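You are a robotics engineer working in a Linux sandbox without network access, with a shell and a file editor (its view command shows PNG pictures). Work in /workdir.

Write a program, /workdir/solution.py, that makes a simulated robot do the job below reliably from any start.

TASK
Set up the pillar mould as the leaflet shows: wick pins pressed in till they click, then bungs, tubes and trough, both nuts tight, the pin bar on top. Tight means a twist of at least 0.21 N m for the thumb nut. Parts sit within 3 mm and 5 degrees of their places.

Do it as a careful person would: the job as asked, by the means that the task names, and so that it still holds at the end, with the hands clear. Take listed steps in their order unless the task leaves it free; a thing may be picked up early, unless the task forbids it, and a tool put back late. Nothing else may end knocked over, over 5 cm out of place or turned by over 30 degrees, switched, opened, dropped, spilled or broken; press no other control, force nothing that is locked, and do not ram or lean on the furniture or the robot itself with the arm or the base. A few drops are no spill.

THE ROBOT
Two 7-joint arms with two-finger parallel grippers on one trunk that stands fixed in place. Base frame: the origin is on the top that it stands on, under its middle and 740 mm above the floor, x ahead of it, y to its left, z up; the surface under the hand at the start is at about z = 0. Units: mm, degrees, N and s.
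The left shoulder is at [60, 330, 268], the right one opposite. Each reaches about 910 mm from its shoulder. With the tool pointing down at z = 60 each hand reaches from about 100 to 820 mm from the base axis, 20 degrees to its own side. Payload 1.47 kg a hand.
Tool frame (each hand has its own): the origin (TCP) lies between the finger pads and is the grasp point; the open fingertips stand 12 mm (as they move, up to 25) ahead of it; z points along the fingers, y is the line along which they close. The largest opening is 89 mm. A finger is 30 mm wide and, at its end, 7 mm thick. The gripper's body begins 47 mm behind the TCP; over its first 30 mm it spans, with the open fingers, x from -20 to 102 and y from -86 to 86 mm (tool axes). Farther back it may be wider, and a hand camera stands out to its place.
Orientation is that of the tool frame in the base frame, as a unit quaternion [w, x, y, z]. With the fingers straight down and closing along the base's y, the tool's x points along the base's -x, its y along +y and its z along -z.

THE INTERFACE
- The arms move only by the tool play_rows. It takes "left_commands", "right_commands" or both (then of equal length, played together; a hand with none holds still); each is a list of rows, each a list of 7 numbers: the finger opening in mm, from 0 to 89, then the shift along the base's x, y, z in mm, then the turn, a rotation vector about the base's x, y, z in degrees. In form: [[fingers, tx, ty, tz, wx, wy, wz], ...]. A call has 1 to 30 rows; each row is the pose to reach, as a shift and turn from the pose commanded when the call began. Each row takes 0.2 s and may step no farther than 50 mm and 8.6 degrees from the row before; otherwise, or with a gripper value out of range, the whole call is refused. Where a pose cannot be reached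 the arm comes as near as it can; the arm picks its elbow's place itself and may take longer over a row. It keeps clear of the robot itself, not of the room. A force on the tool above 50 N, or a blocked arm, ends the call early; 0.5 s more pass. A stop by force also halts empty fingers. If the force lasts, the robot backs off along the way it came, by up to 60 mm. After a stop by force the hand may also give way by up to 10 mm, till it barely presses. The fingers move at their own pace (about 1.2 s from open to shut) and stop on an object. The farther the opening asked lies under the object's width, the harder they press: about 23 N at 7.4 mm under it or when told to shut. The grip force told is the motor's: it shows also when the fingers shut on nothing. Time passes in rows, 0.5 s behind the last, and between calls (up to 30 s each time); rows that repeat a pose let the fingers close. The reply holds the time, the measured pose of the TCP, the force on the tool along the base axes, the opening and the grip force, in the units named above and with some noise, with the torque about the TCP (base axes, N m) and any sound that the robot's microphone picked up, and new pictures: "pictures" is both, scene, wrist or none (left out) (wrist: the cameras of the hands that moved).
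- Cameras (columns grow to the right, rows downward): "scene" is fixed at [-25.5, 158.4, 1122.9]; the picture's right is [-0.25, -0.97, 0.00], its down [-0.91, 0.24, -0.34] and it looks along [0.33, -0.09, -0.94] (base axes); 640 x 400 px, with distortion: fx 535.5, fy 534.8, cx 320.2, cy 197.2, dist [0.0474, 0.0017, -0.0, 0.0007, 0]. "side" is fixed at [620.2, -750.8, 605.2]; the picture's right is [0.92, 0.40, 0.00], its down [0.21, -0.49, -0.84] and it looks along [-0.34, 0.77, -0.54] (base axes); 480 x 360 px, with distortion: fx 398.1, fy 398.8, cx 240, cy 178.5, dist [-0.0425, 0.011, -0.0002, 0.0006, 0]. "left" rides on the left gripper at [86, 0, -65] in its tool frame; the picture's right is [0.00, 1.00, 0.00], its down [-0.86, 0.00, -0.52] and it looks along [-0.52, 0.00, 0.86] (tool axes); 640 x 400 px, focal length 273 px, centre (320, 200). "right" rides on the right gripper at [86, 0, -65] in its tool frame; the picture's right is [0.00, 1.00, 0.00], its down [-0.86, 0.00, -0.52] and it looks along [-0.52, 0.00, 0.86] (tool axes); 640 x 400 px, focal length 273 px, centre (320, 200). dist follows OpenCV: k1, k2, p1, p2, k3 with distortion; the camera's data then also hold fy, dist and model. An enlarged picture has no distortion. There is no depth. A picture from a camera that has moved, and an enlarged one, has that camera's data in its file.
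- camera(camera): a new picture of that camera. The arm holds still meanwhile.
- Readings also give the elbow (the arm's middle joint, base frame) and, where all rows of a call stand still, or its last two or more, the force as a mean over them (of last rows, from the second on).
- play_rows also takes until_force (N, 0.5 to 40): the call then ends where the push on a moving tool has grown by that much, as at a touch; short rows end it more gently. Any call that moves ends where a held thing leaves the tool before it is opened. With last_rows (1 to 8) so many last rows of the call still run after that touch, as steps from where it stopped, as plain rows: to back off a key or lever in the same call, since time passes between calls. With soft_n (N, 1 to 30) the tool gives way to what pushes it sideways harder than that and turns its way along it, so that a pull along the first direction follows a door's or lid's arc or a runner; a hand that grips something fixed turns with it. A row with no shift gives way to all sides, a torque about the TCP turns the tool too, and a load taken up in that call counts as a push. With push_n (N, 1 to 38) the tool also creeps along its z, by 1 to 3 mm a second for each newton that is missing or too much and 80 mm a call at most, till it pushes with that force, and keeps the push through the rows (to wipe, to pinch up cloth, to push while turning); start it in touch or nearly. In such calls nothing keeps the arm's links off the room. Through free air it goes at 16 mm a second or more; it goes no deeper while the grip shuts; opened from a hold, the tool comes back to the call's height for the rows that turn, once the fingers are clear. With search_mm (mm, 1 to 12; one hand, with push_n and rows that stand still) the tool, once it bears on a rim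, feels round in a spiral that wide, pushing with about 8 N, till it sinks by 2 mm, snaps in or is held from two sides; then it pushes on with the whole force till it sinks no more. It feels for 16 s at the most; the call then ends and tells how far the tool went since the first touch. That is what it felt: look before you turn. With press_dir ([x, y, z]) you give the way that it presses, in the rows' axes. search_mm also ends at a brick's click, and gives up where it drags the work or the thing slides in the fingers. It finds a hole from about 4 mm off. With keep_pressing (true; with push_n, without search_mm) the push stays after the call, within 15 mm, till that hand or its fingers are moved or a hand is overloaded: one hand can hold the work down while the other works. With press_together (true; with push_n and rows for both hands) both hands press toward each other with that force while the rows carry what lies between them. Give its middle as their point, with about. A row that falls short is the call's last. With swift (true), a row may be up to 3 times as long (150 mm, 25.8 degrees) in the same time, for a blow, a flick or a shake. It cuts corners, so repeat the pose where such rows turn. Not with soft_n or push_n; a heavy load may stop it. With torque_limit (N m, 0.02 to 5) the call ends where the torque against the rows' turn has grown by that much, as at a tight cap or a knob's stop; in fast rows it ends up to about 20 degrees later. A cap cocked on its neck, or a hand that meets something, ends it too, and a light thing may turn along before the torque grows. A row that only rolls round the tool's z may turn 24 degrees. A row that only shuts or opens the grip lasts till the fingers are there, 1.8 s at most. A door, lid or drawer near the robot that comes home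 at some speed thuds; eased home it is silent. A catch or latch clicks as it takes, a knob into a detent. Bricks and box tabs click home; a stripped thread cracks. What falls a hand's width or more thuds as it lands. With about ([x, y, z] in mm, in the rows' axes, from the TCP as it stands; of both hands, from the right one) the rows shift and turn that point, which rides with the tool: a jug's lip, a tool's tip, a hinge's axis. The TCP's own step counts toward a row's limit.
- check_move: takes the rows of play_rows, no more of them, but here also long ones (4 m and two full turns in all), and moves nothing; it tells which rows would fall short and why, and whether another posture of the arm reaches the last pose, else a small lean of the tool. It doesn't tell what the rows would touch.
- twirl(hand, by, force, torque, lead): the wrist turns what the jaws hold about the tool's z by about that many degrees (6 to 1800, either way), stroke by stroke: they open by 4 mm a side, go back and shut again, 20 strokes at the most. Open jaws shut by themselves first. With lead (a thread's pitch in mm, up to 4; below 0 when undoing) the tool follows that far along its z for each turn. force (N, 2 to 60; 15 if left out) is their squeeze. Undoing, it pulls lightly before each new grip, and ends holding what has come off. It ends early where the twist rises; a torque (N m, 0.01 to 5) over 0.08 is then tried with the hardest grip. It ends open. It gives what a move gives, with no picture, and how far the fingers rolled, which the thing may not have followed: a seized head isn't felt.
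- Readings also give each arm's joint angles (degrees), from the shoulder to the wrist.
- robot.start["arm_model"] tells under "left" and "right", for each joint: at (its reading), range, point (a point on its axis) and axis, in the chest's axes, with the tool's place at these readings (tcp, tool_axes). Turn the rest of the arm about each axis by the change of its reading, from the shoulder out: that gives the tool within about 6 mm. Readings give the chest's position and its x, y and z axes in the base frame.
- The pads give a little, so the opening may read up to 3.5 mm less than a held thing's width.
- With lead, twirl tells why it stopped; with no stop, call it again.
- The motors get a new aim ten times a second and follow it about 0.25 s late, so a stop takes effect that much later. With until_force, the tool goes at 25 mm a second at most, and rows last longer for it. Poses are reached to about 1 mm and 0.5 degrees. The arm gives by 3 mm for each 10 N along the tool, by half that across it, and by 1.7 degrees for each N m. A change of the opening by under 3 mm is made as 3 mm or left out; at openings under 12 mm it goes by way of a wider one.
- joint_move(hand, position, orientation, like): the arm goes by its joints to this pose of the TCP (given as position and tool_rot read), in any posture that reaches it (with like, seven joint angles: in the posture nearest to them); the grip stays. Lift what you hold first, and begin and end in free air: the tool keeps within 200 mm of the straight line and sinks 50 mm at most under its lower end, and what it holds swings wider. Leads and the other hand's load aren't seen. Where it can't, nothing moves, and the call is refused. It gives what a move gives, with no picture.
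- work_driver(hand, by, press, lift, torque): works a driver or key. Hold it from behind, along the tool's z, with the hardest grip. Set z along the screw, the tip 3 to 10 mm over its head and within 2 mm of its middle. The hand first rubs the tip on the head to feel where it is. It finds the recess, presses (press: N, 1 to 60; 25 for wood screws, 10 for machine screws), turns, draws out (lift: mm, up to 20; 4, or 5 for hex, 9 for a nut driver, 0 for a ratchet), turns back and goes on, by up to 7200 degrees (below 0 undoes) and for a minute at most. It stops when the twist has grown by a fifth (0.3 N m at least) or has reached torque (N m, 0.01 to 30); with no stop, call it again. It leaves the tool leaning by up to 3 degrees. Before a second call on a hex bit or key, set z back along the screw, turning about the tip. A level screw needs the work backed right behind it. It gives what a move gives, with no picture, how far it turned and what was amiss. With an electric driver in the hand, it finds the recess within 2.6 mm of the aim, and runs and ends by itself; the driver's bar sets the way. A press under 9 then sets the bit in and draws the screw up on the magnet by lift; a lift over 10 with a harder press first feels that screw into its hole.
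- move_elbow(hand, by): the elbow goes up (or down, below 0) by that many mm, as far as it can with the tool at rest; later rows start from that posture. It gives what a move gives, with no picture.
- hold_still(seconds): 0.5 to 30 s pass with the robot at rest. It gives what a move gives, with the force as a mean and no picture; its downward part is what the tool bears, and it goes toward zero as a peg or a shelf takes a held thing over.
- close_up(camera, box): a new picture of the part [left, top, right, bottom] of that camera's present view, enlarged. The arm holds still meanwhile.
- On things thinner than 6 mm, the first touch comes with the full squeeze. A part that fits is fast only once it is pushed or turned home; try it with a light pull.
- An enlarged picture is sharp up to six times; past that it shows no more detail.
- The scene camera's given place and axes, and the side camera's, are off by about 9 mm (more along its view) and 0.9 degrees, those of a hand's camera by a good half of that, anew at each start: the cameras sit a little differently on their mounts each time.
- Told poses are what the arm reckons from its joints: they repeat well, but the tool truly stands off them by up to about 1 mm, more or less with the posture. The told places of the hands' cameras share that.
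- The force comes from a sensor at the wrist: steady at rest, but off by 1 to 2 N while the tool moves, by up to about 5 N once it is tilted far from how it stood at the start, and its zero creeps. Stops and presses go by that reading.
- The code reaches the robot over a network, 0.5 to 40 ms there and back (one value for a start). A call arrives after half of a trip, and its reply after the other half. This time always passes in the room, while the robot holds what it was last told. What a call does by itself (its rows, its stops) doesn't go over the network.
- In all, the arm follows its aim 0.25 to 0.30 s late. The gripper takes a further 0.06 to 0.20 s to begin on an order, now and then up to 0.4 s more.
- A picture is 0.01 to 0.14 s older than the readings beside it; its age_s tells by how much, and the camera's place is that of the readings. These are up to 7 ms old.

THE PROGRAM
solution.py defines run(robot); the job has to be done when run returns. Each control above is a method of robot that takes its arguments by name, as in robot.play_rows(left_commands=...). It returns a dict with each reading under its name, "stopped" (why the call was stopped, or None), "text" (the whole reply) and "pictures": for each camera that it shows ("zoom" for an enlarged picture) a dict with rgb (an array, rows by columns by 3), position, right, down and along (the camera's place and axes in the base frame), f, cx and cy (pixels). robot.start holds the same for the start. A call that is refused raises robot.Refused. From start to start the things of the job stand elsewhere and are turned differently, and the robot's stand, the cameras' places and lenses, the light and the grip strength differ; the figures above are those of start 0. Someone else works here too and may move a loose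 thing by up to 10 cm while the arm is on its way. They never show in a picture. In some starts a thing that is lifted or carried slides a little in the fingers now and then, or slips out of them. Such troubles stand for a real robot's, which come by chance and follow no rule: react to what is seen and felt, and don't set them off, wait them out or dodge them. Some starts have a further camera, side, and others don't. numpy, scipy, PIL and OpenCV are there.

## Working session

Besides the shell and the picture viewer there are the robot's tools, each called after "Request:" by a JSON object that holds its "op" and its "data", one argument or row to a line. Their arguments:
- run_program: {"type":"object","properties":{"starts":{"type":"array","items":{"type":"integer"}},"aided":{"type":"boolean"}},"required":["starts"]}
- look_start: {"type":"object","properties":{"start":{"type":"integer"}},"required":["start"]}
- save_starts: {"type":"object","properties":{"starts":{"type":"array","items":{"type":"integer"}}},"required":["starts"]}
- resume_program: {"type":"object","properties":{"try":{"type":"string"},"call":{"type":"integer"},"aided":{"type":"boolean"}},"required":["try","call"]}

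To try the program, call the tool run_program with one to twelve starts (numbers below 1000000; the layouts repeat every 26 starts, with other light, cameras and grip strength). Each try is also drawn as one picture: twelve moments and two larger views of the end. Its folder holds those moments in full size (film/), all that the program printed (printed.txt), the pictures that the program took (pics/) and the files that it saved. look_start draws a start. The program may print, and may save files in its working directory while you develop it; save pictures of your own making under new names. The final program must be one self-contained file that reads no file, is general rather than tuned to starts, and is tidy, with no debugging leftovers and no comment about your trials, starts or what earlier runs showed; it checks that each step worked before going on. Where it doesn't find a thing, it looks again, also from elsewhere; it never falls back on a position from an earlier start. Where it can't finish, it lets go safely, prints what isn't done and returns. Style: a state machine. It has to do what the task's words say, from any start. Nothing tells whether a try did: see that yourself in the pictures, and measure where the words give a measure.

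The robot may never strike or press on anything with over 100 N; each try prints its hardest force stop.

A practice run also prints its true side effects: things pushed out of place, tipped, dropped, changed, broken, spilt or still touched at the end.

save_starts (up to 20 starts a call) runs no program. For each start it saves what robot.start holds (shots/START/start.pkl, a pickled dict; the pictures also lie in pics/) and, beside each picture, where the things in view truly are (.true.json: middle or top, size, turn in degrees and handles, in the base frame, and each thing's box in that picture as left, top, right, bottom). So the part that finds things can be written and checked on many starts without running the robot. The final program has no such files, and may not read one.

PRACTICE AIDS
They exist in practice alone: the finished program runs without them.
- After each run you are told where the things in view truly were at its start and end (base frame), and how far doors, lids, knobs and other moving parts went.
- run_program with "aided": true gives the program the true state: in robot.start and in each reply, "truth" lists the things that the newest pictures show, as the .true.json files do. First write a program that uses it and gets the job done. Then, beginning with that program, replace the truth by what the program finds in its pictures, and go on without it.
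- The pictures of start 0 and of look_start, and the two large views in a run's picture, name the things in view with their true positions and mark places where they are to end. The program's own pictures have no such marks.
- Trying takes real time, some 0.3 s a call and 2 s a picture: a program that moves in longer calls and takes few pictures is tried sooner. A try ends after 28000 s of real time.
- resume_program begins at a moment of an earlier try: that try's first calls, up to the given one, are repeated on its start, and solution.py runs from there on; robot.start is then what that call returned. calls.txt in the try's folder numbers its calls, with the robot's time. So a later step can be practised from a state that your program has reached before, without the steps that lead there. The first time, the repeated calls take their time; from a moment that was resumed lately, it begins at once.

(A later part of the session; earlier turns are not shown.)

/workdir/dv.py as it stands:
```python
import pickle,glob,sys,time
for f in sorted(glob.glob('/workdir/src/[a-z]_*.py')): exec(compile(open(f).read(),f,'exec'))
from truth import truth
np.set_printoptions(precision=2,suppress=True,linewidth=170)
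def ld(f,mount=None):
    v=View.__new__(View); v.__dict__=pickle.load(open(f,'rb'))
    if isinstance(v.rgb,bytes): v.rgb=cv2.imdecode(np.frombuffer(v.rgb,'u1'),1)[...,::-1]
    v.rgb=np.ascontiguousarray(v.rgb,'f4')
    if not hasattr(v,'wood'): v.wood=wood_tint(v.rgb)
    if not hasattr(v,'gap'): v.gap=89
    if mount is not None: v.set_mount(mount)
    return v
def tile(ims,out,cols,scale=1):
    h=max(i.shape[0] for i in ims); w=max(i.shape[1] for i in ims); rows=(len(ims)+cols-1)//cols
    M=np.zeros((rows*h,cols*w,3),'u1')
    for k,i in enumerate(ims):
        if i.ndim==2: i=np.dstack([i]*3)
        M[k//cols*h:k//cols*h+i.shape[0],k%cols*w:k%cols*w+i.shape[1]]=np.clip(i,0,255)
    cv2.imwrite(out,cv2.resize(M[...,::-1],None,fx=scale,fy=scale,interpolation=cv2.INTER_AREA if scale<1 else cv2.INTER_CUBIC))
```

```bash
cd /workdir; cat src/e_upright.py; cat dbg2.py until.txt; cat b.sh show.sh vv.py snap.py ed.py
```

```text
class Rescuer(Planner):
    """Plans for things that have fallen: stand them up, or first lay them where there is room for that."""
    STATIONS = {PIN: (105, 118, 90, 67, 40), BUNG: (3,), TUBE: (62, 45, 75, 25), NUT: (18,)}    # where along it a part is gripped
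    SINKS = {PIN: (12, 8, 5), BUNG: (13, 8, 3, -1.5), TUBE: (13, 8, 3, -2), NUT: (12, 8, 2, -2)}    # how far the fingertips go under that
    TIPPINGS = {PIN: (0,), BUNG: (12, 28), TUBE: (0,), NUT: (0, 10)}                            # how far from upright it may be left

    def turns(self, thing):
        """Ways to hold and tip the thing, as (cost, yaw, lean, tipping, whether that raises it)."""
        tilt, kind = thing.tilt(), thing.kind
        across = [(thing.yaw, 1), (thing.yaw + 180, -1)]
        every = [(yaw, way) for yaw in range(0, 360, 20) for way in (1, -1)]
        amounts = [(0, 85), (4, 70)] if tilt > 135 else [(short / 4, max(tilt - short, 0)) for short in self.TIPPINGS[kind]]
        for lean in (35, 25, 15, 0, -15, -30, -45, -55) + (45, 8, -8) * (kind is PIN):
            for (yaw, way), (cost, amount) in product(every if tilt > 160 else across, amounts):
                end = lean + way * amount
                if -66 < end < 60 and (thing.sure or kind is not PIN):
                    yield cost + max(abs(lean + 8), abs(end + 8)) / 5 - 9, yaw, lean, way * amount, True
            for yaw, way in every[::2] if kind in BORES else across:
                askew = abs(wrap(yaw - thing.yaw, 180)) * (tilt < 160)
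                yield 25 + abs(lean) / 4 + 0.1 * askew, yaw, lean, way * (tilt - 90) * (kind is PIN), False

    def is_firm(self, thing, pad, tool, raises):
        """Whether the pads have enough of the thing when its gripped point is at this place from the fingertips."""
        if thing.kind is PIN:
            shaft = pad + np.arange(-30, 30)[:, None] * (thing.axis @ tool)
            return np.count_nonzero((np.abs(shaft[:, 0]) < 15) & (shaft[:, 2] < 0)) > 13
        return abs(pad[0]) < 12.5 and pad[2] < -3 or not (pad[0] or raises)

    def grips(self, thing):
        """Plans without a hand or an end for every grip that clears the things round it, the best first."""
        kind, points, ranked = thing.kind, self.room.obstacles(thing, thing, 180), []
        for side in (thing, thing.end_for_end()) if kind is TUBE else (thing,):
            for (cost, yaw, lean, tipping, raises), station in product(self.turns(side), self.STATIONS[kind]):
                if raises and station < {PIN: 85, TUBE: 40}.get(kind, 0):
                    continue
                tool, point = attitude(yaw, lean), side.point(z=station)
                deepest = max(point[2] - self.room.floor(point) - 1.5, 2)
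                cost += abs(station - (self.STATIONS[kind][0] if raises else kind.height / 2)) / 8
                sinks = {min(sink, deepest) for sink in self.SINKS[kind]}
                for sink, play, slide in product(sinks, (14, 8), (0, -7, 7) if kind in BORES else (0,)):
                    inset, opening = sink / (abs(tool[2, 0]) - tool[2, 2]), kind.width + play
                    pad = np.array([np.sign(lean) * (15 - inset), 0, -inset]) + slide * heading(yaw) @ tool
                    grip = point - tool @ (pad + [0, 0, finger_reach(kind.width)])
                    if self.is_firm(side, pad, tool, raises) and grip[2] - hand_depths(tool, opening)[1] > 8:
                        room = min(hand_clearance(points[points[:, 2] > point[2] - sink + 0.5], grip, tool, opening), 10)
                        if room >= 1.5:
                            ranked.append((cost - room + (abs(slide) - play - sink) / 2,
                                           Rescue(None, side, lean, yaw, 0.0, room, None, grip, opening, tipping)))
        return [plan for _, plan in sorted(ranked, key=lambda one: one[0])]

    def allows(self, hand, place, tool, points):
        """Whether the hand can come straight down to this pose."""
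        high = at(place, CARRY_HEIGHT)
        return (all(self.room.admits(hand, spot, tool, np.zeros(3)) for spot in (place, high))
                and min(hand_clearance(points, place + rise * UP, tool, 20) for rise in (40, 70, 100)) > 0
                and self.room.wrist_is_clear(hand, place, tool, points) and self.room.staging(hand, high, tool) is not None)

    def moved(self, plan, tool):
        """The held thing with the TCP at the origin and the tool turned to this attitude."""
        spin = tool @ attitude(plan.yaw, plan.lean).T
        return Fallen(spin @ (plan.thing.centre - plan.grip), bearing(spin @ plan.thing.axis), plan.thing.kind, spin @ plan.thing.axis)

    def into_socket(self, plan):
        for slot in sorted((slot for slot in SOCKETS if (PIN, slot) not in self.room.fitted), key=abs):
            target = self.room.seated(PIN, slot)
            points = self.room.obstacles(target, None, 400)
            for way in (90, -90, 70, -70, 110, -110, 50, -50, 130, -130, 30, -30, 150, -150):
                tool = attitude(target.yaw + way, plan.end_lean)
                place = target.centre - self.moved(plan, tool).centre
                if hand_clearance(points, place, tool, PIN.opening) > self.FAIR and self.allows(plan.hand, place, tool, points):
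                    return replace(plan, end_yaw=target.yaw + way, slot=slot)
        return None

    def onto_rest(self, plan, known_as):
        """A plan that lays the pin across a long thing, where the fingers can get a deep enough grip to raise it."""
        rests = [other for other in (self.room.block, *self.room.loose) if other.kind.long]
        places = [(rest, share * min(rest.kind.length - 60, 200), rest.yaw + way) for share, way, rest in
                  product((0.1, -0.1, 0.3, -0.3, 0.5, -0.5), (90, -90, 60, -60, 120, -120), rests)]
        for rest, along, yaw in sorted(places, key=lambda one: abs(wrap(one[2] - one[0].yaw - 90, 180)) - one[0].kind.width / 4):
            middle = rest.point(along, rest.kind.height + PIN.width / 2)
            laid = Fallen(middle - PIN.height / 2 * heading(yaw), yaw, PIN, heading(yaw), True)
            points, end_yaw = self.room.obstacles(laid, known_as, 400), yaw + plan.yaw - plan.thing.yaw
            tool, above = attitude(end_yaw, plan.end_lean), points[points[:, 2] > middle[2] - 1.5]
            drop = middle - self.moved(plan, tool).middle()
            if (laid.outline_distance(above).min() > 20 and hand_clearance(above, drop, tool, plan.opening + 6) > self.FAIR
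                    and hand_clearance(points, drop + 2 * UP, tool, plan.opening) > 0 and self.allows(plan.hand, drop, tool, points)):
                room = copy(self.room)
                room.loose = [other for other in room.loose if other is not known_as] + [laid]
                if Rescuer(room, self.refused).rescue(laid, onward=True):
                    return replace(plan, end_yaw=end_yaw, spot=laid, drop=drop)
        return None

    def onto_table(self, plan, known_as):
        hand = plan.hand
        within_reach = (spot for spot in self.spots(known_as, 50) if 200 < apart(spot.centre, hand.shoulder) < 560)
        for spot in islice(within_reach, 0, 60, 3):
            points, outward = self.room.obstacles(spot, known_as, 400), hand.azimuth(spot.centre)
            aligned = outward + 180 if plan.tipping else outward + plan.yaw - plan.thing.yaw
            for yaw in aligned + np.array([0, 35, -35, 70, -70]):
                tool = attitude(yaw, plan.end_lean)
                held, (tips, body) = self.moved(plan, tool), hand_depths(tool, plan.opening)
                drop = at(spot.centre - held.middle(), max(tips, -held.surface()[:, 2].min()))
                if (drop[2] - body > 6 and hand_clearance(points, drop, tool, plan.opening) > self.FAIR
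                        and self.allows(hand, drop, tool, points)):
                    return replace(plan, end_yaw=yaw, spot=spot, drop=drop)
        return None

    def rescue(self, thing, onward=False):
        """The best plan for this fallen thing, or None; onward asks for one that takes a pin straight to a socket."""
        points, failed = self.room.obstacles(thing, thing, 400), Counter()
        hands = sorted(self.room.hands, key=lambda hand: abs(apart(thing.middle(), hand.shoulder) - 380))
        for grip, hand in product(self.grips(thing), hands):
            tool, attempt = attitude(grip.yaw, grip.lean), (hand, round(grip.yaw), grip.lean, grip.tipping)
            raised = self.moved(grip, attitude(0, grip.end_lean)).tilt() < 1
            if (failed[attempt] < 2 and (raised and grip.room > 4 or not onward) and apart(grip.grip, hand.shoulder) < 760
                    and not self.was_refused(hand, thing, grip.lean, grip.yaw)):
                failed[attempt] += 1
                plan = replace(grip, hand=hand)
                if self.allows(hand, plan.grip, tool, points):
                    plan = self.onto_table(plan, thing) if thing.kind is not PIN else self.into_socket(plan) if raised else self.onto_rest(plan, thing)
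                    if plan:
                        return plan
        return None

    def openings(self, thing, points):
        """Strokes that take the thing past what is round it to where there is more room, as (cost, bearing, length)."""
        under = points[(thing.outline_distance(points) < 0) & (points[:, 2] < thing.middle()[2] + 10), 2]
        level = max(thing.body()[:, 2].min() + 3, under.max(initial=0) + 1)
        beside = points[points[:, 2] > level]
        least = min(thing.outline_distance(beside).min(initial=0), 0) - 1.5
        for way in np.r_[0:360:20, thing.yaw + np.arange(0, 360, 90)]:
            for length in range(5, 80, 5):
                gaps, place = thing.outline_distance(beside - length * heading(way)), thing.middle() + length * heading(way)
                if gaps.min(initial=0) < least:
                    break
                if length in (20, 35, 55, 75) and place[0] > 40:
                    yield 0.1 * length - (gaps - 0.15 * np.minimum(beside[:, 2], 150)).min(initial=45), way, length

    def shove(self, thing):
        """The best plan that moves a thing which cannot be gripped toward the open, or None."""
        points, body = self.room.obstacles(thing, thing, 400), thing.body()
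        near = points[thing.outline_distance(points) < 230]
        hands = sorted(self.room.hands, key=lambda hand: abs(apart(thing.middle(), hand.shoulder) - 380))
        shares = (0.5, 0.15, 0.85) if isinstance(thing, Fallen) and thing.kind in FLANKS else (0.5,)
        options = [(cost + abs(lean) / 6 + 4 * bool(twist % 180) + 12 * abs(share - 0.5) + 1.2 * overlap, way, length, way + twist, lean, share, overlap)
                   for cost, way, length in sorted(self.openings(thing, near))[:24] for twist in (0, 90, 180, 270, 45, 135, 225, 315)
                   for lean in (0, 20, -20, 38, -38, -55) for share in shares for overlap in (0, 10, 22)]
        barred = set()
        for _, way, length, yaw, lean, share, overlap in sorted(options):
            tool, forward, point = attitude(yaw, lean), heading(way), thing.point(z=share * thing.kind.height)
            tip = tool @ [15 * np.sign(lean), 0, finger_reach(0)]
            lane = body[np.abs((body - point) @ heading(way + 90)) < 8]
            back = ((point - lane) @ forward).max() + 3 + 9 * abs(tool[:, 1] @ forward) + 16 * abs(tool[:, 0] @ forward) * (not lean) - overlap
            low = max(self.room.floor(point) + 0.5, lane[:, 2].min() + 0.2 * thing.kind.width - 0.5)
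            starts = at(point - back * forward, low) - tip + np.arange(0, 36 if overlap else 1, 3.0)[:, None] * UP
            free = hand_gaps(body - starts[:, None], tool, 0).min(1) > (-3 if overlap else 1)
            start = starts[free.argmax()]
            stroke = (min(length, 28) if free.argmax() else length + 3) * forward
            higher = near[near[:, 2] > start[2] + tip[2] - 0.3]
            if free.any() and start[2] - hand_depths(tool, 0)[1] > 8 and all(
                    hand_clearance(higher, start + part * stroke, tool, 0) > 1.5 for part in (0, 1, 0.33, 0.66)):
                for hand in hands:
                    attempt = hand, round(yaw % 360 / 10), lean
                    if attempt not in barred and not self.was_refused(hand, thing, lean, yaw):
                        barred.add(attempt)
                        if all(self.allows(hand, place, tool, points) for place in (start, start + stroke)):
                            return Shove(hand, thing, lean, yaw, yaw, 0.0, None, start, stroke, bool(free.argmax()))
        return None


# ======== debugging harness (not part of the final program)
import pickle as _p, time as _t, traceback as _tb
def log(*a):
    with open('spy.txt','a') as f, np.printoptions(precision=1,suppress=True,linewidth=200): print('   #',*a,file=f)
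class Spy:
    def __init__(s,r): s._r=r; s.start=r.start; s.Refused=r.Refused; s.n=0; s.t0=_t.time()
    def __getattr__(s,name):
        f=getattr(s._r,name)
        def g(**k):
            s.n+=1
            try: r=f(**k)
            except Exception as e:
                open('spy.txt','a').write(f'{s.n} {name} REFUSED {e}\n'); raise
            h='left' if 'left_commands' in k or 'left' in (k.get('hand'),k.get('camera')) else 'right'
            extra=[l[:260].replace('the force on the tool changed by as much as was asked; the commanded pose now lies on the row\'s line, as far along as the tool got','TOUCH') for l in r['text'].split('\n') if not l.startswith(('left_','right_','chest','clock','left joints','right joints','head pan','hardest press','stops so far','taken','every row')) and 'of its own' not in l]
            opts=''.join(f' {a[:5]}={b}' for a,b in k.items() if not a.endswith('commands') and a not in('hand','camera','box','position','orientation','like'))
            s_=f"{s.n} {name[:6]} {h[0]}{opts}"
            if h+'_position' in r and name not in('camera','close_up','check_move'): s_+=f" t{r['clock']} {r[h+'_position']} F{r[h+'_force']} T{r[h+'_wrist_torque']} g{r[h+'_finger_gap']} J{[round(x) for x in r[h+'_joint angles']]}"
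            if r.get('truth') and name in('camera','close_up'): _p.dump(r['truth'],open(f't{s.n:04d}.pkl','wb'))
            open('spy.txt','a').write(s_+(f' {extra}' if extra else '')+'\n')
            return r
        return g
_look=Hand.look
def _look2(self,*a,**k):
    v=_look(self,*a,**k); d=dict(v.__dict__); d['rgb']=cv2.imencode('.jpg',v.rgb[...,::-1].astype('u1'),[1,96,cv2.IMWRITE_JPEG_SAMPLING_FACTOR,0x111111])[1].tobytes()
    v.n=self.robot.n; _p.dump(d,open(f'v{v.n:04d}.pkl','wb')); return v
Hand.look=_look2
def _fmt(p): return None if p is None else f'({p.centre[0]:.1f} {p.centre[1]:.1f} {p.centre[2]:.0f} {p.yaw:.1f})'
_fm=find_marks
def find_marks(view,pose,marks,slack):
    f=_fm(view,pose,marks,slack)
    _p.dump((pose.centre,pose.yaw,(marks.places,marks.z,marks.radius,marks.shade.__name__),slack),open(f'm{view.n:04d}.pkl','wb'))
    log('marks',view.n,f'r{marks.radius}',' '.join('%d:%.1f,%.1f'%(a,*(c-pose.point(a))[:2]) for a,c in f) or 'NONE'); return f
_se=search
def search(kind,views,*a):
    t=_t.time(); f=_se(kind,views,*a); log('search',kind.name,views[0].n,' '.join(_fmt(p) for p in f[:7]) or 'NONE'); return f
_lo=locate
def locate(kind,views,centre,half,st):
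    f=_lo(kind,views,centre,half,st); log('NOTE' if half<100 or not f else '','locate',kind.name,[v.n for v in views],' '.join('%.0f,%.0f,%.0f/%.0f'%(*t.middle(),t.tilt() if isinstance(t,Fallen) else 0) for t in f[:3]) or 'NONE'); return f
_pt=pointedness
def pointedness(v,e,o):
    r=_pt(v,e,o); _p.dump((e,o),open(f'e{v.n:04d}.pkl','wb')); log('NOTE pt',v.n,'%.1f'%r); return r
def _trace(name):
    f=getattr(Job,name)
    def g(self,*a,**k):
        r=f(self,*a,**k); P=self.plan
        if name=='choose' and r and P: log('PLAN',P.thing.kind.name,self.slot,P.hand.name,_fmt(P.thing),'lean',P.lean,'yaw %.0f %.0f room %.1f'%(P.yaw,P.end_yaw,P.room),'spot',_fmt(P.spot),'real %.0f'%(_t.time()-self.robot.t0),type(P).__name__,'end %.0f'%P.end_lean)
        if name=='lift': log('hold',self.hold.centre,'%.2f'%self.hold.yaw)
        if name=='has_slid' and r: log('NOTE slid')
        if name=='reseat': log('NOTE reseat',self.slot,r.__name__)
        if name=='sound_out_pin': log('NOTE out %.1f'%np.linalg.norm(self.hold.centre))
        if name=='calibrate': log('mount',a[0].mount,_fmt(self.room.base),self.room.edge)
        if name in STATES:
            log('>',name,'->',getattr(r,'__name__',r))
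            _p.dump(self.snapshot(getattr(r,'__name__',None)),open(f's{self.robot.n:04d}.pkl','wb'))
        return r
    g.__name__=name; setattr(Job,name,g)
STATES=[n for n in 'survey choose approach grasp lift set_down slide carry feed press tighten let_go check inspect look_again recover reseat hunt take_up stand shove tell_ends'.split() if hasattr(Job,n)]
for _n in STATES+['has_slid','press_tip','sound_out_pin','calibrate']:
    if hasattr(Job,_n): _trace(_n)
def _snap(self,state):
    R=self.room; T=lambda t: None if t is None else (t.centre,t.yaw,t.kind.name if hasattr(t,'kind') else None,getattr(t,'axis',None),getattr(t,'sure',False))
    return dict(state=state,base=T(R.base),block=T(R.block),leaflet=T(R.leaflet),edge=R.edge,loose=[T(t) for t in R.loose],fitted=[(k.name,s) for k,s in R.fitted],
                hands=[(h.mount,h.wood,h.opening,h in self.parked) for h in self.hands])
Job.snapshot=_snap
def restore(job,d):
    K={k.name:k for k in (BASE,BLOCK,LEAFLET)+ORDER}; R=job.room
    T=lambda t: None if t is None else Fallen(t[0],t[1],K[t[2]],*t[3:]) if len(t)>3 and t[3] is not None else Thing(t[0],t[1],K.get(t[2],LEAFLET))
    R.base,R.block,R.leaflet,R.edge=T(d['base']),T(d['block']),T(d['leaflet']),d['edge']; R.loose=[T(t) for t in d['loose']]; R.fitted={(K[k],s) for k,s in d['fitted']}
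    for h,(m,w,o,p) in zip(job.hands,d['hands']):
        h.mount,h.wood,h.opening=m,w,o
        if p: job.parked.add(h)
def run(robot):
    job=Job(Spy(robot))
    if RESUME:
        restore(job,_p.loads(RESUME)); job.survey=lambda: job.choose
    job.run(); log('END real %.0f'%(_t.time()-job.robot.t0))

_follow=Hand.follow
def _follow2(self,reply,place,tool,straight=True):
    way=place-self.aim; r=_follow(self,reply,place,tool,straight)
    if r: open('miss.txt','a').write(' '.join('%.2f'%x for x in (self.robot.n,self.side,straight,*way,*(self.place-place),*place))+'\n')
    return r
Hand.follow=_follow2
def until(job,cond,state=None):
    state=state or job.choose
    while state and not (state==job.choose and cond()):
        try: state=state()
        except Slipped: state=job.recover
#!/bin/bash
# b.sh runs : only the unusual lines
for d in "$@"; do ./brief.sh $(basename $d) | sed -E 's/ \{pt [0-9]+ ([-0-9.]+)\}/ \1/g; s/locate //g' | grep -v -E '^[0-9]+: \w+ -?[0-9]+ [lr] \([-0-9 ]+\)( lean-?[0-9]+)?( RELAY)?( \[approach->choose\]| T[0-9.]+| p+| SNAP(, THUD)?@[0-9]+| THUD@[0-9]+| POP@[0-9]+| w[0-9]+!?)*$' | cut -c1-${W:-260}; done
#!/bin/bash
# show.sh from to [width]; env D=run dir
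D=${D:-$(ls -d runs/* | tail -1)}
sed -E "s/.head pan, tilt: \[[^]]*\].,? ?//; s/ \[\]$//" $D/spy.txt | sed 's/T\[[^]]*\]//; s/J\[[^]]*\]//; s/play_r //; s/stopped in row//; s/([a-z]* hand)//; s/until=/u/; s/, / /g' | awk -v a=${1:-0} -v b=${2:-99999} '$1!="#"{n=$1} n>=a && n<=b' | grep -v -E '^[0-9]+ (close_|camera|check_) [lr]$' | cut -c1-${3:-150}
# vv.py run n n n ... -> m.png : views with the marks expected (green) and found (magenta)
from dv import *
import os
D=sorted(glob.glob('runs/'+sys.argv[1]+'*'))[0]; ims=[]
args=sys.argv[2:]; sc=1; cols=2
for a in list(args):
    if a.startswith('s='): sc=float(a[2:]); args.remove(a)
    if a.startswith('c='): cols=int(a[2:]); args.remove(a)
for a in args:
    d=D
    if ':' in a: d=sorted(glob.glob('runs/'+a.split(':')[0]+'*'))[0]; a=a.split(':')[1]
    n=int(a); v=ld(f'{d}/v{n:04d}.pkl'); im=np.ascontiguousarray(255*(v.rgb/255)**0.8,'u1')
    if os.path.exists(f'{d}/m{n:04d}.pkl'):
        c,y,(pl,z,r,sh),sl=pickle.load(open(f'{d}/m{n:04d}.pkl','rb')); P=Pose(c,y); M=Marks(pl,z,r,globals()[sh])
        for al in pl:
            for p in v.project(P.point(al,z)+r*heading(np.arange(0,360,45.))): cv2.circle(im,tuple(int(x) for x in np.clip(p,-99,999)),1,(0,255,0),-1)
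        for al,cc in find_marks(v,P,M,sl):
            for p in v.project(cc+r*heading(np.arange(22,360,45.))): cv2.circle(im,tuple(int(x) for x in p),1,(255,0,255),-1)
    cv2.putText(im,a,(5,20),0,0.7,(255,255,0),2); ims.append(im)
tile(ims,'m.png',cols,sc)
from dv import *
class FR:
    def __init__(s,st): s.start=st
def job_at(run,n):
    D=glob.glob('runs/'+run+'*')[0]; s=int(D.split('start')[-1])
    f=[f for f in sorted(glob.glob(D+'/s0*.pkl')+glob.glob(D+'/s1*.pkl')) if int(f[-8:-4])<=n][-1]; d=pickle.load(open(f,'rb'))
    job=Job(FR(pickle.load(open(f'shots/{s%26}/start.pkl','rb')))); K={k.name:k for k in (BASE,BLOCK,LEAFLET)+ORDER}; R=job.room
    T=lambda t: None if t is None else Fallen(t[0],t[1],K[t[2]],*t[3:]) if len(t)>3 and t[3] is not None else Thing(t[0],t[1],K.get(t[2],LEAFLET))
    R.base,R.block,R.leaflet,R.edge=T(d['base']),T(d['block']),T(d['leaflet']),d['edge']; R.loose=[T(t) for t in d['loose']]; R.fitted={(K[k],s) for k,s in d['fitted']}
    return job,R,job.planner
def sub(f,a,b,n=1):
    s=open(f).read(); assert a in s,(f,a); open(f,'w').write(s.replace(a,b) if n==0 else s.replace(a,b,n))
def cut(f,a,b,new):
    s=open(f).read(); i=s.index(a); j=s.index(b,i) if b else len(s); open(f,'w').write(s[:i]+new+s[j:])
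A,B,C,D,E,J=['/workdir/src/'+x for x in ('a_geometry.py','b_view.py','c_find.py','d_arm.py','e_room.py','f_job.py')]
```

```bash
cd /workdir; D=runs/051_start94 ./show.sh 722 800 190
```

```text
722 l u6 t1149.5 [285.7 56.5 108.2] F[0.4 -0.3 0.6]  g31.6  [' 14 : TOUCH']
   # > feed -> let_go
723 l t1150.9 [285.7 56.4 108.2] F[0.3 -0.3 0.1]  g47.5 
724 l t1152.4 [285.2 56.9 189.4] F[0.4 -0.6 0.1]  g47.5 
   # marks 725 r14 0:0.2,1.2
726 l t1153.6 [285.1 56.6 284.2] F[0.2 -0.6 -0.1]  g47.5 
   # > let_go -> choose
   # PLAN trough 0.0 left (183.0 137.0 0 92.5) lean 0.0 yaw 92 90 room 9.7 spot None real 1484 Plan end 0
   # > choose -> approach
727 joint_ l t1154.9 [216.0 87.0 284.8] F[0.3 -0.3 0.2]  g47.5 
728 hold_s r secon=0.5 t1155.9 [190.1 -687.1 379.8] F[0.7 -0.2 -0.5]  g47.5 
729 l t1157.0 [183.3 136.9 284.7] F[0.4 -0.6 0.5]  g47.5 
730 l t1158.3 [183.3 136.7 284.6] F[0.2 -0.4 0.4]  g60.4 
   # search trough 731 (184.0 138.0 0 90.0)
   # > approach -> grasp
733 l u4.0 t1165.4 [183.3 137.5 136.0] F[0.6 -0.2 0.1]  g60.4 
734 l u4.0 t1169.1 [183.3 137.3 55.6] F[0.1 -0.6 0.2]  g60.4 
   # marks 735 r11.6 -50:-1.1,2.1 0:0.4,2.2 50:2.1,2.3 100:3.6,2.0
736 l u4.0 t1169.9 [183.2 138.9 55.8] F[0.3 -0.4 0.1]  g60.4 
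737 l u3 t1172.5 [183.8 139.0 26.2] F[0.3 -0.4 0.3]  g60.4 
738 l t1173.8 [183.6 139.2 26.2] F[-0.1 -1.0 0.4]  g52.0 
   # > grasp -> lift
   # marks 739 r11.6 -50:-1.7,0.2 0:-1.0,0.5 50:-0.1,0.7
740 l t1175.2 [183.5 139.0 56.2] F[0.1 -0.7 -2.1]  g52.0 
741 l t1177.1 [183.1 139.4 284.9] F[0.2 -0.5 -2.4]  g52.0 
   # hold [-0.5  0.9 26.2] 359.47
   # > lift -> carry
742 l t1178.0 [159.9 157.4 284.7] F[1.8 -1.1 -2.6]  g52.0 
   # marks 743 r11.6 -50:-0.0,-1.1 0:-0.3,-1.8 50:-0.3,0.5
   # marks 744 r14 -50:-1.0,-0.1 0:-1.0,-0.3 50:-0.1,-0.0
   # > carry -> feed
745 l t1179.6 [285.4 156.2 284.5] F[0.1 -0.3 -1.9]  g52.0 
746 l t1180.4 [284.9 155.4 285.1] F[0.1 -0.3 -1.9]  g52.0 
747 l u4.0 t1185.3 [284.9 155.7 181.5] F[0.2 -0.7 -2.2]  g52.0 
748 l u4 t1187.4 [284.5 155.7 171.3] F[0.4 -0.4 -2.0]  g52.0  [' 8 : TOUCH']
749 l t1188.2 [284.5 156.2 180.9] F[0.2 -0.4 -1.9]  g52.0 
   # marks 750 r11.6 NONE
   # NOTE slid
751 l t1189.4 [284.3 156.0 284.4] F[0.2 -0.4 -2.2]  g52.0 
   # > feed -> set_down
752 joint_ l t1190.4 [216.7 88.8 285.4] F[0.2 -0.4 -2.4]  g52.0 
753 hold_s r secon=0.5 t1191.4 [190.1 -687.2 379.8] F[0.4 -0.1 -0.1]  g47.5 
754 l t1192.3 [183.8 139.9 284.5] F[0.4 -0.6 -2.0]  g52.0 
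756 l u4.0 t1198.9 [183.7 139.8 135.8] F[0.2 -0.3 -2.0]  g52.0 
757 l u4.0 t1201.8 [183.5 139.7 75.7] F[0.3 -0.5 -2.2]  g52.0 
758 l u3 t1207.8 [183.9 139.1 26.1] F[0.0 -0.8 -0.4]  g52.0  [' 27 : TOUCH']
759 l t1209.2 [183.9 139.1 26.1] F[0.6 -0.2 0.4]  g61.6 
760 l t1209.9 [183.3 139.8 56.0] F[0.2 -0.5 0.1]  g61.6 
761 l t1211.6 [183.5 139.1 284.7] F[0.2 -0.9 0.2]  g61.6 
   # > set_down -> choose
   # PLAN trough 0.0 left (182.9 139.6 0 92.2) lean 0.0 yaw 92 89 room 8.9 spot None real 1543 Plan end 0
   # > choose -> approach
762 l t1212.7 [183.8 138.8 284.7] F[0.4 -0.6 0.0]  g61.6 
   # search trough 763 (183.9 137.6 0 92.5)
   # > approach -> grasp
765 l u4.0 t1219.8 [183.5 138.7 135.7] F[0.1 -0.5 0.4]  g61.6 
766 l u4.0 t1223.6 [183.2 139.5 55.5] F[0.3 -0.6 0.6]  g61.6 
   # marks 767 r11.6 -50:0.4,-0.4 0:0.4,-0.4 50:0.5,-0.1 100:0.5,-0.6
768 l u4.0 t1224.4 [183.3 139.4 55.7] F[0.5 -0.3 0.5]  g61.6 
769 l u3 t1226.9 [183.2 139.3 25.8] F[0.4 -0.4 0.5]  g61.6 
770 l t1228.5 [183.0 139.5 26.0] F[0.4 -0.3 0.2]  g52.0 
   # > grasp -> lift
   # marks 771 r11.6 -50:-1.4,0.4 0:-1.0,0.5 50:-0.7,0.9
772 l t1229.8 [183.4 139.5 55.8] F[0.3 -0.6 -2.1]  g52.0 
773 l t1231.7 [183.3 138.8 284.6] F[0.3 -0.4 -2.0]  g52.0 
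   # hold [-0.3  1.  26. ] 359.68
   # > lift -> carry
774 l t1232.6 [159.2 158.0 284.7] F[0.2 -0.3 -1.9]  g52.0 
   # marks 775 r11.6 0:0.0,-0.0 50:-0.2,0.1
   # marks 776 r14 -50:0.4,-0.2 0:-0.1,-0.2 50:0.4,0.1
   # > carry -> feed
777 l t1234.8 [284.2 155.3 285.5] F[0.0 -0.4 -2.3]  g52.0 
778 l t1235.5 [284.2 155.3 285.4] F[0.2 -0.5 -2.2]  g52.0 
779 l u4.0 t1240.3 [284.4 156.0 181.0] F[0.6 -0.5 -2.0]  g52.0 
780 l t1241.0 [284.4 155.9 181.3] F[0.2 -0.6 -2.0]  g52.0 
781 l u4 t1243.5 [284.5 155.6 166.3] F[0.3 -0.1 -0.2]  g52.0  [' 10 : TOUCH']
782 l t1245.0 [285.0 156.7 180.5] F[0.0 -0.4 -2.2]  g52.0 
   # marks 783 r11.6 0:-0.1,0.4
784 l t1245.8 [285.0 156.6 180.5] F[0.0 -0.2 -2.1]  g52.0 
785 l u4 t1248.3 [285.5 155.9 166.3] F[0.1 -0.2 -0.9]  g52.0  [' 10 : TOUCH']
786 l t1249.1 [285.2 156.4 179.7] F[0.5 -0.6 -2.2]  g52.0 
   # marks 787 r11.6 NONE
   # NOTE slid
788 l t1250.3 [284.8 156.1 284.1] F[0.1 -0.3 -2.1]  g52.0 
   # > feed -> set_down
789 joint_ l t1251.5 [216.1 88.2 284.4] F[0.5 -0.2 -1.9]  g52.0 
790 hold_s r secon=0.5 t1252.5 [190.0 -687.3 379.8] F[0.6 0.2 -0.4]  g47.5 
791 l t1253.4 [183.4 139.2 284.2] F[0.4 -0.4 -1.8]  g52.0 
793 l u4.0 t1260.0 [183.3 139.5 135.3] F[0.5 -0.2 -2.2]  g52.0 
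794 l u4.0 t1262.9 [183.9 139.1 76.4] F[0.1 -0.6 -2.0]  g52.0 
795 l u3 t1268.8 [183.6 139.7 25.9] F[-0.1 -0.8 0.8]  g52.0  [' 27 : TOUCH']
796 l t1270.0 [182.9 138.9 25.8] F[0.4 -0.6 0.2]  g61.6 
797 l t1270.7 [183.5 138.8 56.0] F[0.3 -0.3 -0.2]  g61.6 
798 l t1272.4 [183.0 139.9 285.1] F[0.2 -0.4 -0.1]  g61.6 
   # > set_down -> choose
   # PLAN trough 0.0 left (182.5 139.9 0 91.9) lean 0.0 yaw 92 89 room 9.6 spot None real 1606 Plan end 0
   # > choose -> approach
799 l t1273.5 [183.0 139.7 285.1] F[0.3 -0.3 -0.1]  g61.6 
   # search trough 800 (183.5 137.9 0 92.5)
   # > approach -> grasp
```

```bash
cd /workdir; cat brief.sh; ./brief.sh 051_start94 | head -24 | cut -c1-250; ls runs/051_start94 | grep -v pkl; tail -30 runs/051_start94/printed.txt
```

```text
#!/bin/bash
# brief.sh run : one line per plan
for D in "$@"; do echo "== $D"; python3 - $D <<'F'
import sys,re,glob
D=glob.glob('runs/'+sys.argv[1])[0]; out=[]; cur=''; n=0
for l in open(D+'/spy.txt'):
    m=re.match(r'(\d+) (\w+)',l)
    if m:
        n=m.group(1); z=re.search(r't[\d.]+ \[[^,]*, [^,]*, ([^\]]*)\]',l)
        if 'TOUCH' in l: cur+=f' T{z.group(1)}'
        if 'left the tool' in l: pass
        if 'push_=' in l: cur+=' p' if not cur.endswith('p') else 'p'
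        if 'twirl' in l: cur+=f' w{float(z.group(1)):.0f}'+('!' if 'rose to' in l else '')
        h=re.search(r'heard: ([^\']*)',l)
        if h: cur+=' '+h.group(1).upper()+'@'+n
        for k,t in (('REFUSED','REFUSED'),('out of reach','SHORT'),('fall short','chk-short'),('passed its limit','OVERLOAD'),('was blocked','BLOCKED'),('left the','LEFT')):
            if k in l: cur+=f' {t}@{n}'
    elif '# PLAN' in l:
        out.append(cur); p=l.split(); cur=f"{n}: {p[2]} {float(p[3]):.0f} {p[4][0]} ({float(p[5][1:]):.0f} {float(p[6]):.0f})"+(f" lean{float(p[10]):.0f}" if float(p[10]) else '')+(' RELAY' if p[17]!='None' else '')
    elif '# marks' in l and 'NONE' in l: cur+=f' nomark@{l.split()[2]}'
    elif '# search' in l and 'NONE' in l: cur+=f' no-{l.split()[2]}@{l.split()[3]}'
    elif '# slid' in l and 'None' not in l:
        v=[float(x) for x in re.findall(r'-?\d+\.\d*(?:e-?\d+)?',l)]
        if max(map(abs,v[:2]))>0.6 or abs(v[-1])>0.3: cur+=' slid(%.1f,%.1f,%.1f)@%s'%(v[0],v[1],v[-1],n)
    elif '# >' in l and re.search(r'(approach|grasp|check\w*|carry|lift) -> (choose|look_again|recover|\w*lost\w*)',l): cur+=' ['+l.split('> ',1)[1].strip().replace(' ','')+']'
    elif '# NOTE' in l: cur+=' {'+l.split('NOTE')[1].strip()+'}'
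    elif '# END' in l: cur+=' '+l.strip()[2:]
out.append(cur); print('\n'.join(o for o in out if o))
F
done
== 051_start94
67: pin -100 l (216 454) T122.0 T115.4 ppp SNAP@96
99: pin 100 l (221 490) T122.3 T122.7 T114.1 {out 102.1} T123.7 T122.2 T122.5 T122.4 T120.6 ppp SNAP@145
148: pin -50 l (224 530) T122.2 T122.7 T113.8 {out 101.8} T115.4 ppp SNAP@183
186: pin 50 l (227 569) T114.5 ppp SNAP@209
212: pin 0 l (213 410) lean-15 T121.9 T122.7 T114.4 {out 102.4} T122.8 T123.3 T115.7 ppp SNAP@254
257: bung -100 l (292 592) nomark@265 {locate bung [281, 284, 287] 274,509,10/0}
287: bung -100 l (94 668) T146.3 POP@311
315: bung -100 l (93 664) T116.1 {reseat -100.0 let_go}
324: bung -50 l (274 509) T163.0 POP@346 SNAP, THUD@347
350: bung 0 l (78 232) lean30 RELAY T35.8
375: bung 0 l (316 381) [approach->choose]
380: bung 0 l (318 382) T155.8 POP@402 SNAP@403
406: bung 50 l (144 433) lean-30 RELAY T36.3
432: bung 50 l (166 558) [approach->choose]
438: bung 50 l (172 559) T161.8 POP@461 SNAP, THUD@462
465: bung 100 l (101 532) lean-15 RELAY T35.2
492: bung 100 l (136 582) [approach->choose]
498: bung 100 l (135 588) T162.0 POP@521 SNAP, THUD@522
525: tube 100 l (382 -22) T108.6
553: tube 50 l (404 -88) T123.0 T122.5 T108.0
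591: tube 0 r (213 -152) T108.5 POP@618
622: tube 0 r (213 -154) T136.1 {reseat 0.0 let_go}
635: tube -50 r (242 -218) T108.0
calls.txt
film
film.png
miss.txt
pics
printed.txt
solution.py
spy.txt
Stopped: fitting the trough at +0 did not work
Not done: trough at +0, nut at -160, nut at +160, bar at +0
```

```bash
cd /workdir; ls runs/051_start94/film runs/051_start94/pics | head -40; python3 vv.py 051_start94 725 744 776 783 c=2 s=1
```

```text
runs/051_start94/film:
00_0s.png
01_56s.png
02_153s.png
03_235s.png
04_373s.png
05_580s.png
06_898s.png
07_1111s.png
08_1373s.png
09_1700s.png
10_2319s.png
11_2573s.png

runs/051_start94/pics:
000_left.json
000_left.png
000_right.json
000_right.png
000_scene.json
000_scene.png
000_side.json
000_side.png
003_right.json
003_right.png
007_right.json
007_right.png
010_right.json
010_right.png
016_left.json
016_left.png
020_left.json
020_left.png
023_left.json
023_left.png
027_left.json
027_left.png
031_left.json
031_left.png
038_zoom.json
```

View /workdir/runs/051_start94/film.png

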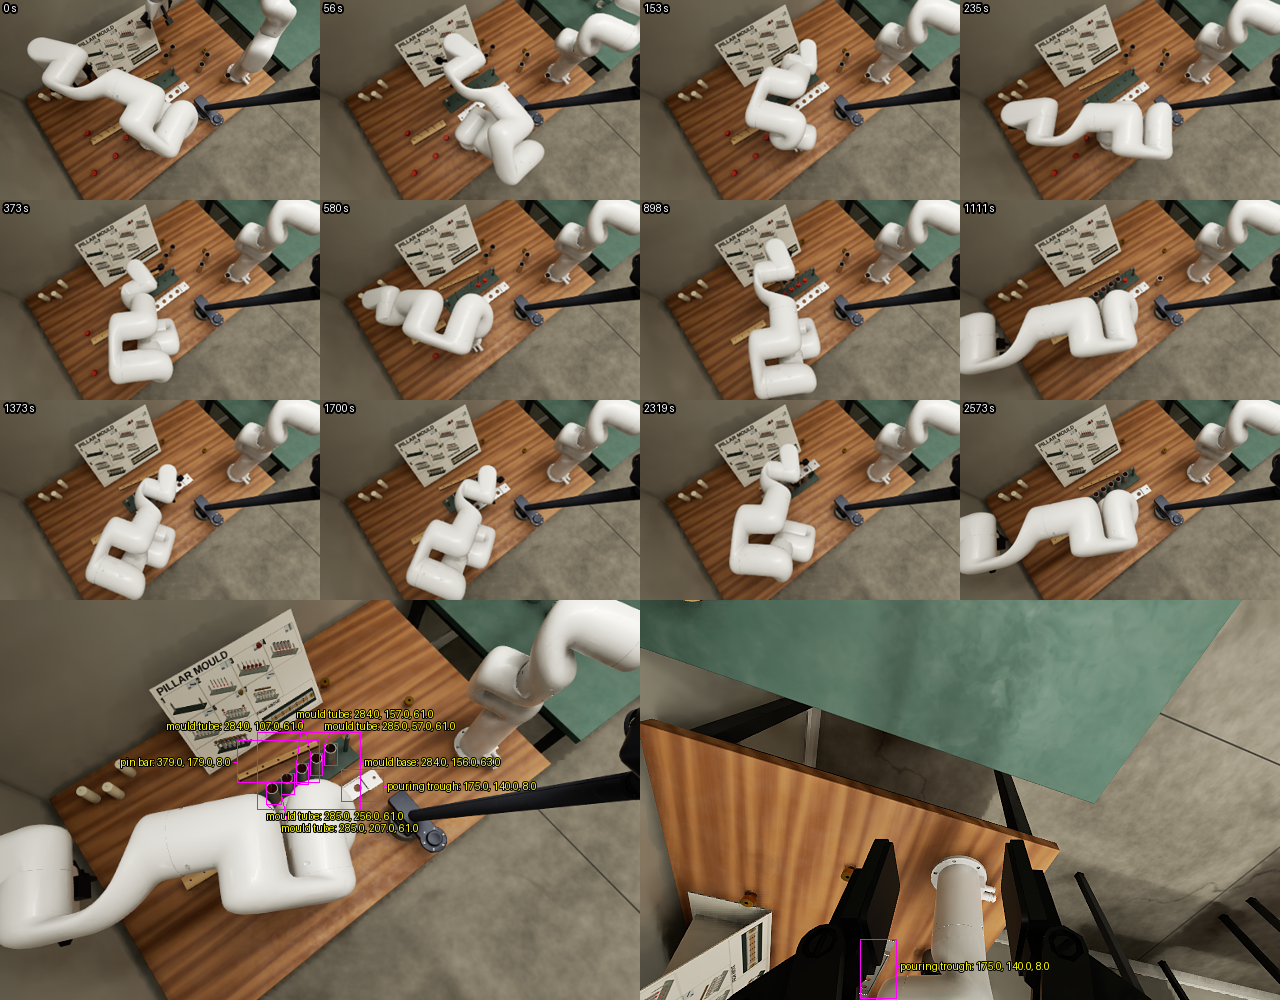

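View /workdir/m.png

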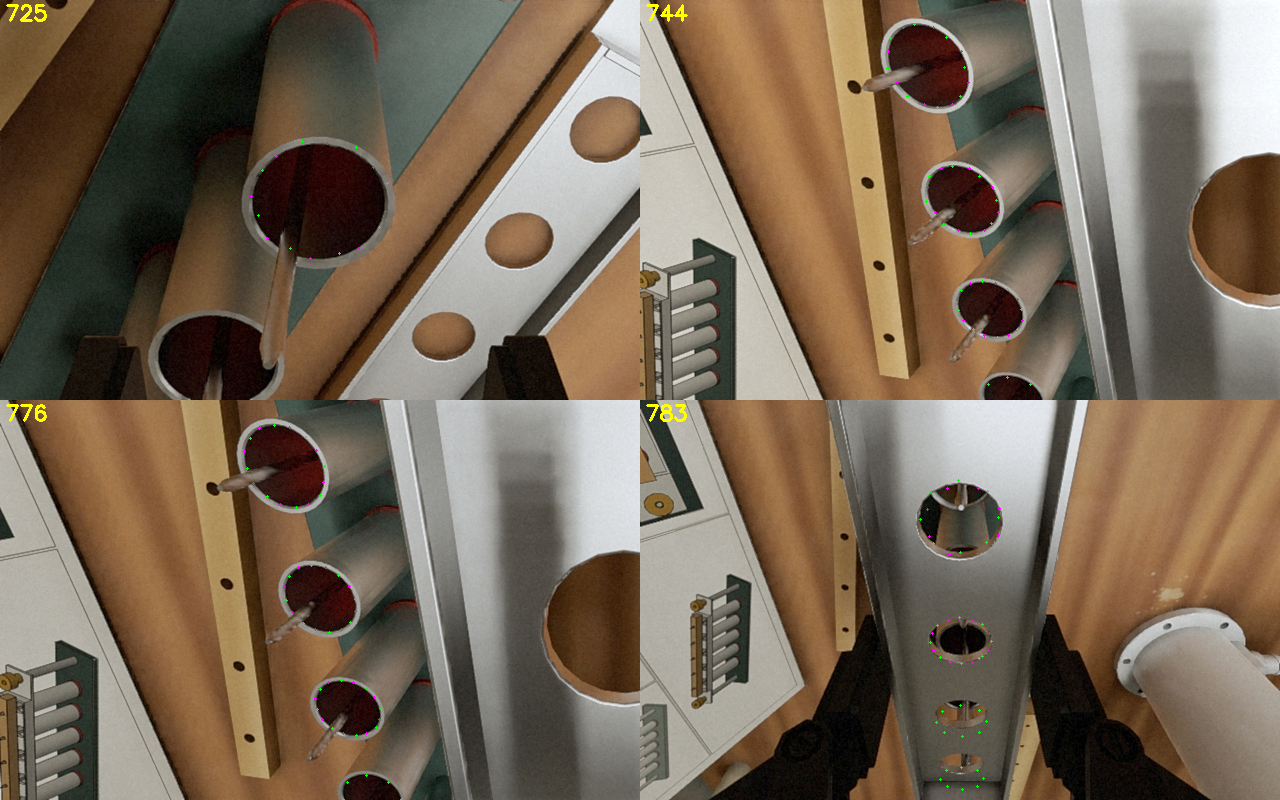

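```bash
cd /workdir; grep -E "TOUCH" runs/051_start94/spy.txt | awk '$1>730' | grep -E "until=4 " | cut -c1-140 | head -40; grep -E '^(745|746|747|779|780) ' runs/051_start94/spy.txt | cut -c1-200
```

```text
748 play_r l until=4 t1187.4 [284.5, 155.7, 171.3] F[0.4, -0.4, -2.0] T[0.06, 0.05, 0.01] g52.0 J[52, -35, -14, 157, -9, 58, -45] ['stopped 
781 play_r l until=4 t1243.5 [284.5, 155.6, 166.3] F[0.3, -0.1, -0.2] T[-0.12, 0.01, 0.02] g52.0 J[50, -34, -13, 158, -8, 56, -46] ['stopped
785 play_r l until=4 t1248.3 [285.5, 155.9, 166.3] F[0.1, -0.2, -0.9] T[-0.06, 0.0, 0.01] g52.0 J[50, -34, -12, 158, -8, 56, -46] ['stopped 
816 play_r l until=4 t1301.9 [284.6, 155.7, 167.1] F[0.5, -0.5, -1.5] T[0.03, 0.06, 0.02] g52.0 J[50, -34, -12, 158, -8, 56, -46] ['stopped 
849 play_r l until=4 t1357.0 [284.3, 155.2, 171.1] F[0.2, -0.5, -2.0] T[0.07, 0.01, 0.01] g52.0 J[51, -35, -13, 157, -9, 57, -45] ['stopped 
853 play_r l until=4 t1361.6 [285.2, 155.5, 167.6] F[0.0, -0.5, -1.9] T[0.07, -0.02, 0.02] g52.0 J[51, -35, -13, 158, -9, 56, -46] ['stopped
886 play_r l until=4 t1417.3 [284.8, 156.2, 166.8] F[0.3, -0.6, -1.8] T[0.08, 0.02, 0.01] g52.0 J[51, -35, -14, 158, -9, 56, -46] ['stopped 
920 play_r l until=4 t1474.6 [284.4, 155.8, 169.1] F[0.4, -0.8, -2.1] T[0.11, 0.04, 0.01] g52.0 J[52, -35, -14, 158, -9, 57, -45] ['stopped 
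924 play_r l until=4 t1479.6 [285.8, 156.0, 165.8] F[0.4, -0.5, -1.3] T[0.09, 0.05, 0.02] g52.0 J[52, -35, -14, 158, -9, 56, -46] ['stopped 
928 play_r l until=4 t1484.0 [285.8, 156.0, 165.9] F[0.3, -0.7, -1.4] T[0.05, 0.02, 0.0] g52.0 J[51, -35, -14, 158, -9, 56, -45] ['stopped i
960 play_r l until=4 t1539.0 [284.2, 155.1, 166.8] F[0.4, -0.7, -1.6] T[0.09, 0.06, 0.0] g52.0 J[52, -35, -13, 158, -9, 56, -45] ['stopped i
991 play_r l until=4 t1593.0 [284.8, 155.5, 171.2] F[0.3, -1.1, -2.2] T[0.15, 0.03, 0.01] g52.0 J[50, -35, -12, 158, -8, 57, -46] ['stopped 
995 play_r l until=4 t1596.8 [284.8, 156.0, 169.5] F[0.3, -0.9, -2.0] T[0.12, 0.04, 0.0] g52.0 J[50, -35, -12, 158, -8, 57, -46] ['stopped i
999 play_r l until=4 t1600.7 [285.3, 156.0, 167.7] F[0.5, -0.7, -2.0] T[0.08, 0.07, 0.01] g52.0 J[50, -35, -12, 158, -8, 56, -46] ['stopped 
1031 play_r l until=4 t1654.7 [284.8, 155.2, 167.3] F[0.2, -0.7, -1.7] T[0.07, 0.03, 0.01] g52.0 J[51, -34, -12, 157, -8, 57, -46] ['stopped
1035 play_r l until=4 t1658.8 [285.7, 155.1, 166.3] F[0.8, -0.8, -0.4] T[-0.06, 0.11, 0.02] g52.0 J[50, -34, -13, 158, -8, 56, -46] ['stoppe
1039 play_r l until=4 t1662.9 [285.3, 155.5, 166.6] F[0.9, -1.1, -0.3] T[0.02, 0.12, 0.0] g52.0 J[50, -34, -12, 158, -8, 56, -46] ['stopped 
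1043 play_r l until=4 t1666.8 [287.2, 154.7, 166.2] F[0.8, -1.3, -0.5] T[0.02, 0.09, 0.01] g52.0 J[50, -34, -12, 158, -8, 56, -46] ['stopped
1077 play_r l until=4 t1723.2 [284.8, 156.0, 166.8] F[0.7, -0.7, -1.9] T[0.07, 0.11, 0.02] g52.0 J[50, -35, -12, 158, -8, 56, -46] ['stopped
1109 play_r l until=4 t1778.3 [284.9, 154.8, 172.4] F[0.5, -1.0, -1.8] T[0.13, 0.06, 0.01] g52.0 J[50, -35, -12, 157, -8, 57, -46] ['stopped
1113 play_r l until=4 t1782.9 [285.0, 155.0, 168.1] F[0.3, -0.9, -2.0] T[0.12, 0.03, 0.01] g52.0 J[50, -35, -12, 158, -8, 56, -46] ['stopped
1117 play_r l until=4 t1787.0 [285.8, 154.4, 166.2] F[0.3, -0.6, -0.8] T[-0.04, 0.04, 0.01] g52.0 J[50, -34, -12, 158, -8, 56, -46] ['stoppe
1121 play_r l until=4 t1791.2 [286.7, 154.9, 166.0] F[0.5, -0.9, -1.8] T[0.08, 0.08, 0.0] g52.0 J[50, -34, -12, 158, -8, 56, -47] ['stopped 
1177 play_r l until=4 t1887.6 [284.8, 154.7, 171.0] F[0.4, -0.8, -2.0] T[0.09, 0.05, 0.0] g52.0 J[50, -35, -12, 157, -8, 57, -46] ['stopped 
1181 play_r l until=4 t1892.3 [285.7, 155.0, 167.9] F[0.6, -0.7, -2.2] T[0.08, 0.08, 0.01] g52.0 J[50, -34, -12, 158, -8, 56, -46] ['stopped
1185 play_r l until=4 t1896.3 [285.3, 154.9, 166.6] F[0.4, -0.6, -0.8] T[-0.02, 0.07, 0.01] g52.0 J[50, -34, -12, 158, -8, 56, -46] ['stoppe
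1216 play_r l until=4 t1949.2 [285.3, 154.7, 171.5] F[0.4, -0.8, -1.9] T[0.1, 0.06, 0.02] g52.0 J[51, -35, -13, 157, -8, 57, -46] ['stopped 
1220 play_r l until=4 t1953.1 [285.1, 155.2, 167.8] F[0.3, -0.9, -2.0] T[0.13, 0.05, 0.01] g52.0 J[50, -35, -13, 158, -8, 56, -46] ['stopped
1257 play_r l until=4 t2021.9 [285.4, 157.5, 165.3] F[0.2, -1.3, -1.1] T[0.25, 0.05, 0.02] g52.0 J[48, -43, -20, 165, -1, 48, -58] ['stopped
1290 play_r l until=4 t2085.2 [285.4, 155.1, 170.9] F[0.7, -1.2, -1.8] T[0.16, 0.11, 0.01] g52.0 J[51, -35, -13, 157, -9, 57, -45] ['stopped
1326 play_r l until=4 t2153.4 [285.5, 157.7, 165.8] F[0.1, -1.1, -1.2] T[0.2, 0.03, 0.03] g52.0 J[47, -43, -20, 165, 0, 48, -58] ['stopped i
1330 play_r l until=4 t2157.7 [285.1, 157.9, 165.8] F[0.0, -1.5, -1.9] T[0.19, -0.01, 0.02] g52.0 J[47, -44, -20, 165, -1, 48, -58] ['stoppe
1334 play_r l until=4 t2161.9 [285.5, 157.7, 166.0] F[0.3, -1.5, -1.6] T[0.15, 0.03, 0.0] g52.0 J[47, -43, -19, 165, 0, 48, -58] ['stopped i
1338 play_r l until=4 t2166.2 [287.3, 157.4, 166.2] F[0.3, -1.2, -1.9] T[0.13, 0.04, 0.01] g52.0 J[47, -43, -19, 165, 0, 48, -58] ['stopped 
1342 play_r l until=4 t2170.3 [283.8, 157.3, 166.0] F[0.4, -1.2, -1.7] T[0.11, 0.06, 0.0] g52.0 J[47, -43, -19, 165, 0, 49, -58] ['stopped i
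1346 play_r l until=4 t2174.5 [285.2, 156.3, 166.4] F[0.4, -1.5, -1.5] T[0.15, 0.05, 0.0] g52.0 J[47, -43, -19, 165, 0, 48, -58] ['stopped i
1350 play_r l until=4 t2180.8 [285.5, 158.8, 142.9] F[0.2, -1.8, 0.6] T[0.37, 0.04, -0.05] g52.0 J[47, -40, -20, 168, 0, 43, -60] ['stopped 
1354 play_r l until=4 t2185.3 [286.5, 158.2, 166.1] F[0.2, -0.9, -1.2] T[0.18, 0.01, 0.02] g52.0 J[47, -43, -19, 165, 0, 48, -60] ['stopped 
1399 play_r l until=4 t2266.1 [284.0, 156.1, 165.9] F[0.4, -1.1, -0.9] T[0.16, 0.06, 0.03] g52.0 J[52, -35, -14, 158, -9, 56, -45] ['stopped
1430 play_r l until=4 t2319.3 [284.5, 155.4, 170.6] F[0.6, -1.2, -1.7] T[0.17, 0.1, 0.0] g52.0 J[50, -35, -12, 157, -8, 57, -46] ['stopped i
745 play_r l t1179.6 [285.4, 156.2, 284.5] F[0.1, -0.3, -1.9] T[0.02, -0.02, 0.01] g52.0 J[53, -40, -12, 141, -8, 78, -44]
746 play_r l t1180.4 [284.9, 155.4, 285.1] F[0.1, -0.3, -1.9] T[0.03, 0.0, 0.01] g52.0 J[53, -40, -12, 141, -7, 78, -44]
747 play_r l until=4.0 t1185.3 [284.9, 155.7, 181.5] F[0.2, -0.7, -2.2] T[0.09, 0.01, 0.02] g52.0 J[52, -36, -13, 156, -9, 60, -45]
779 play_r l until=4.0 t1240.3 [284.4, 156.0, 181.0] F[0.6, -0.5, -2.0] T[0.06, 0.07, 0.02] g52.0 J[50, -36, -12, 156, -8, 60, -46]
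780 play_r l t1241.0 [284.4, 155.9, 181.3] F[0.2, -0.6, -2.0] T[0.08, 0.02, 0.02] g52.0 J[50, -36, -12, 156, -8, 60, -46]
```

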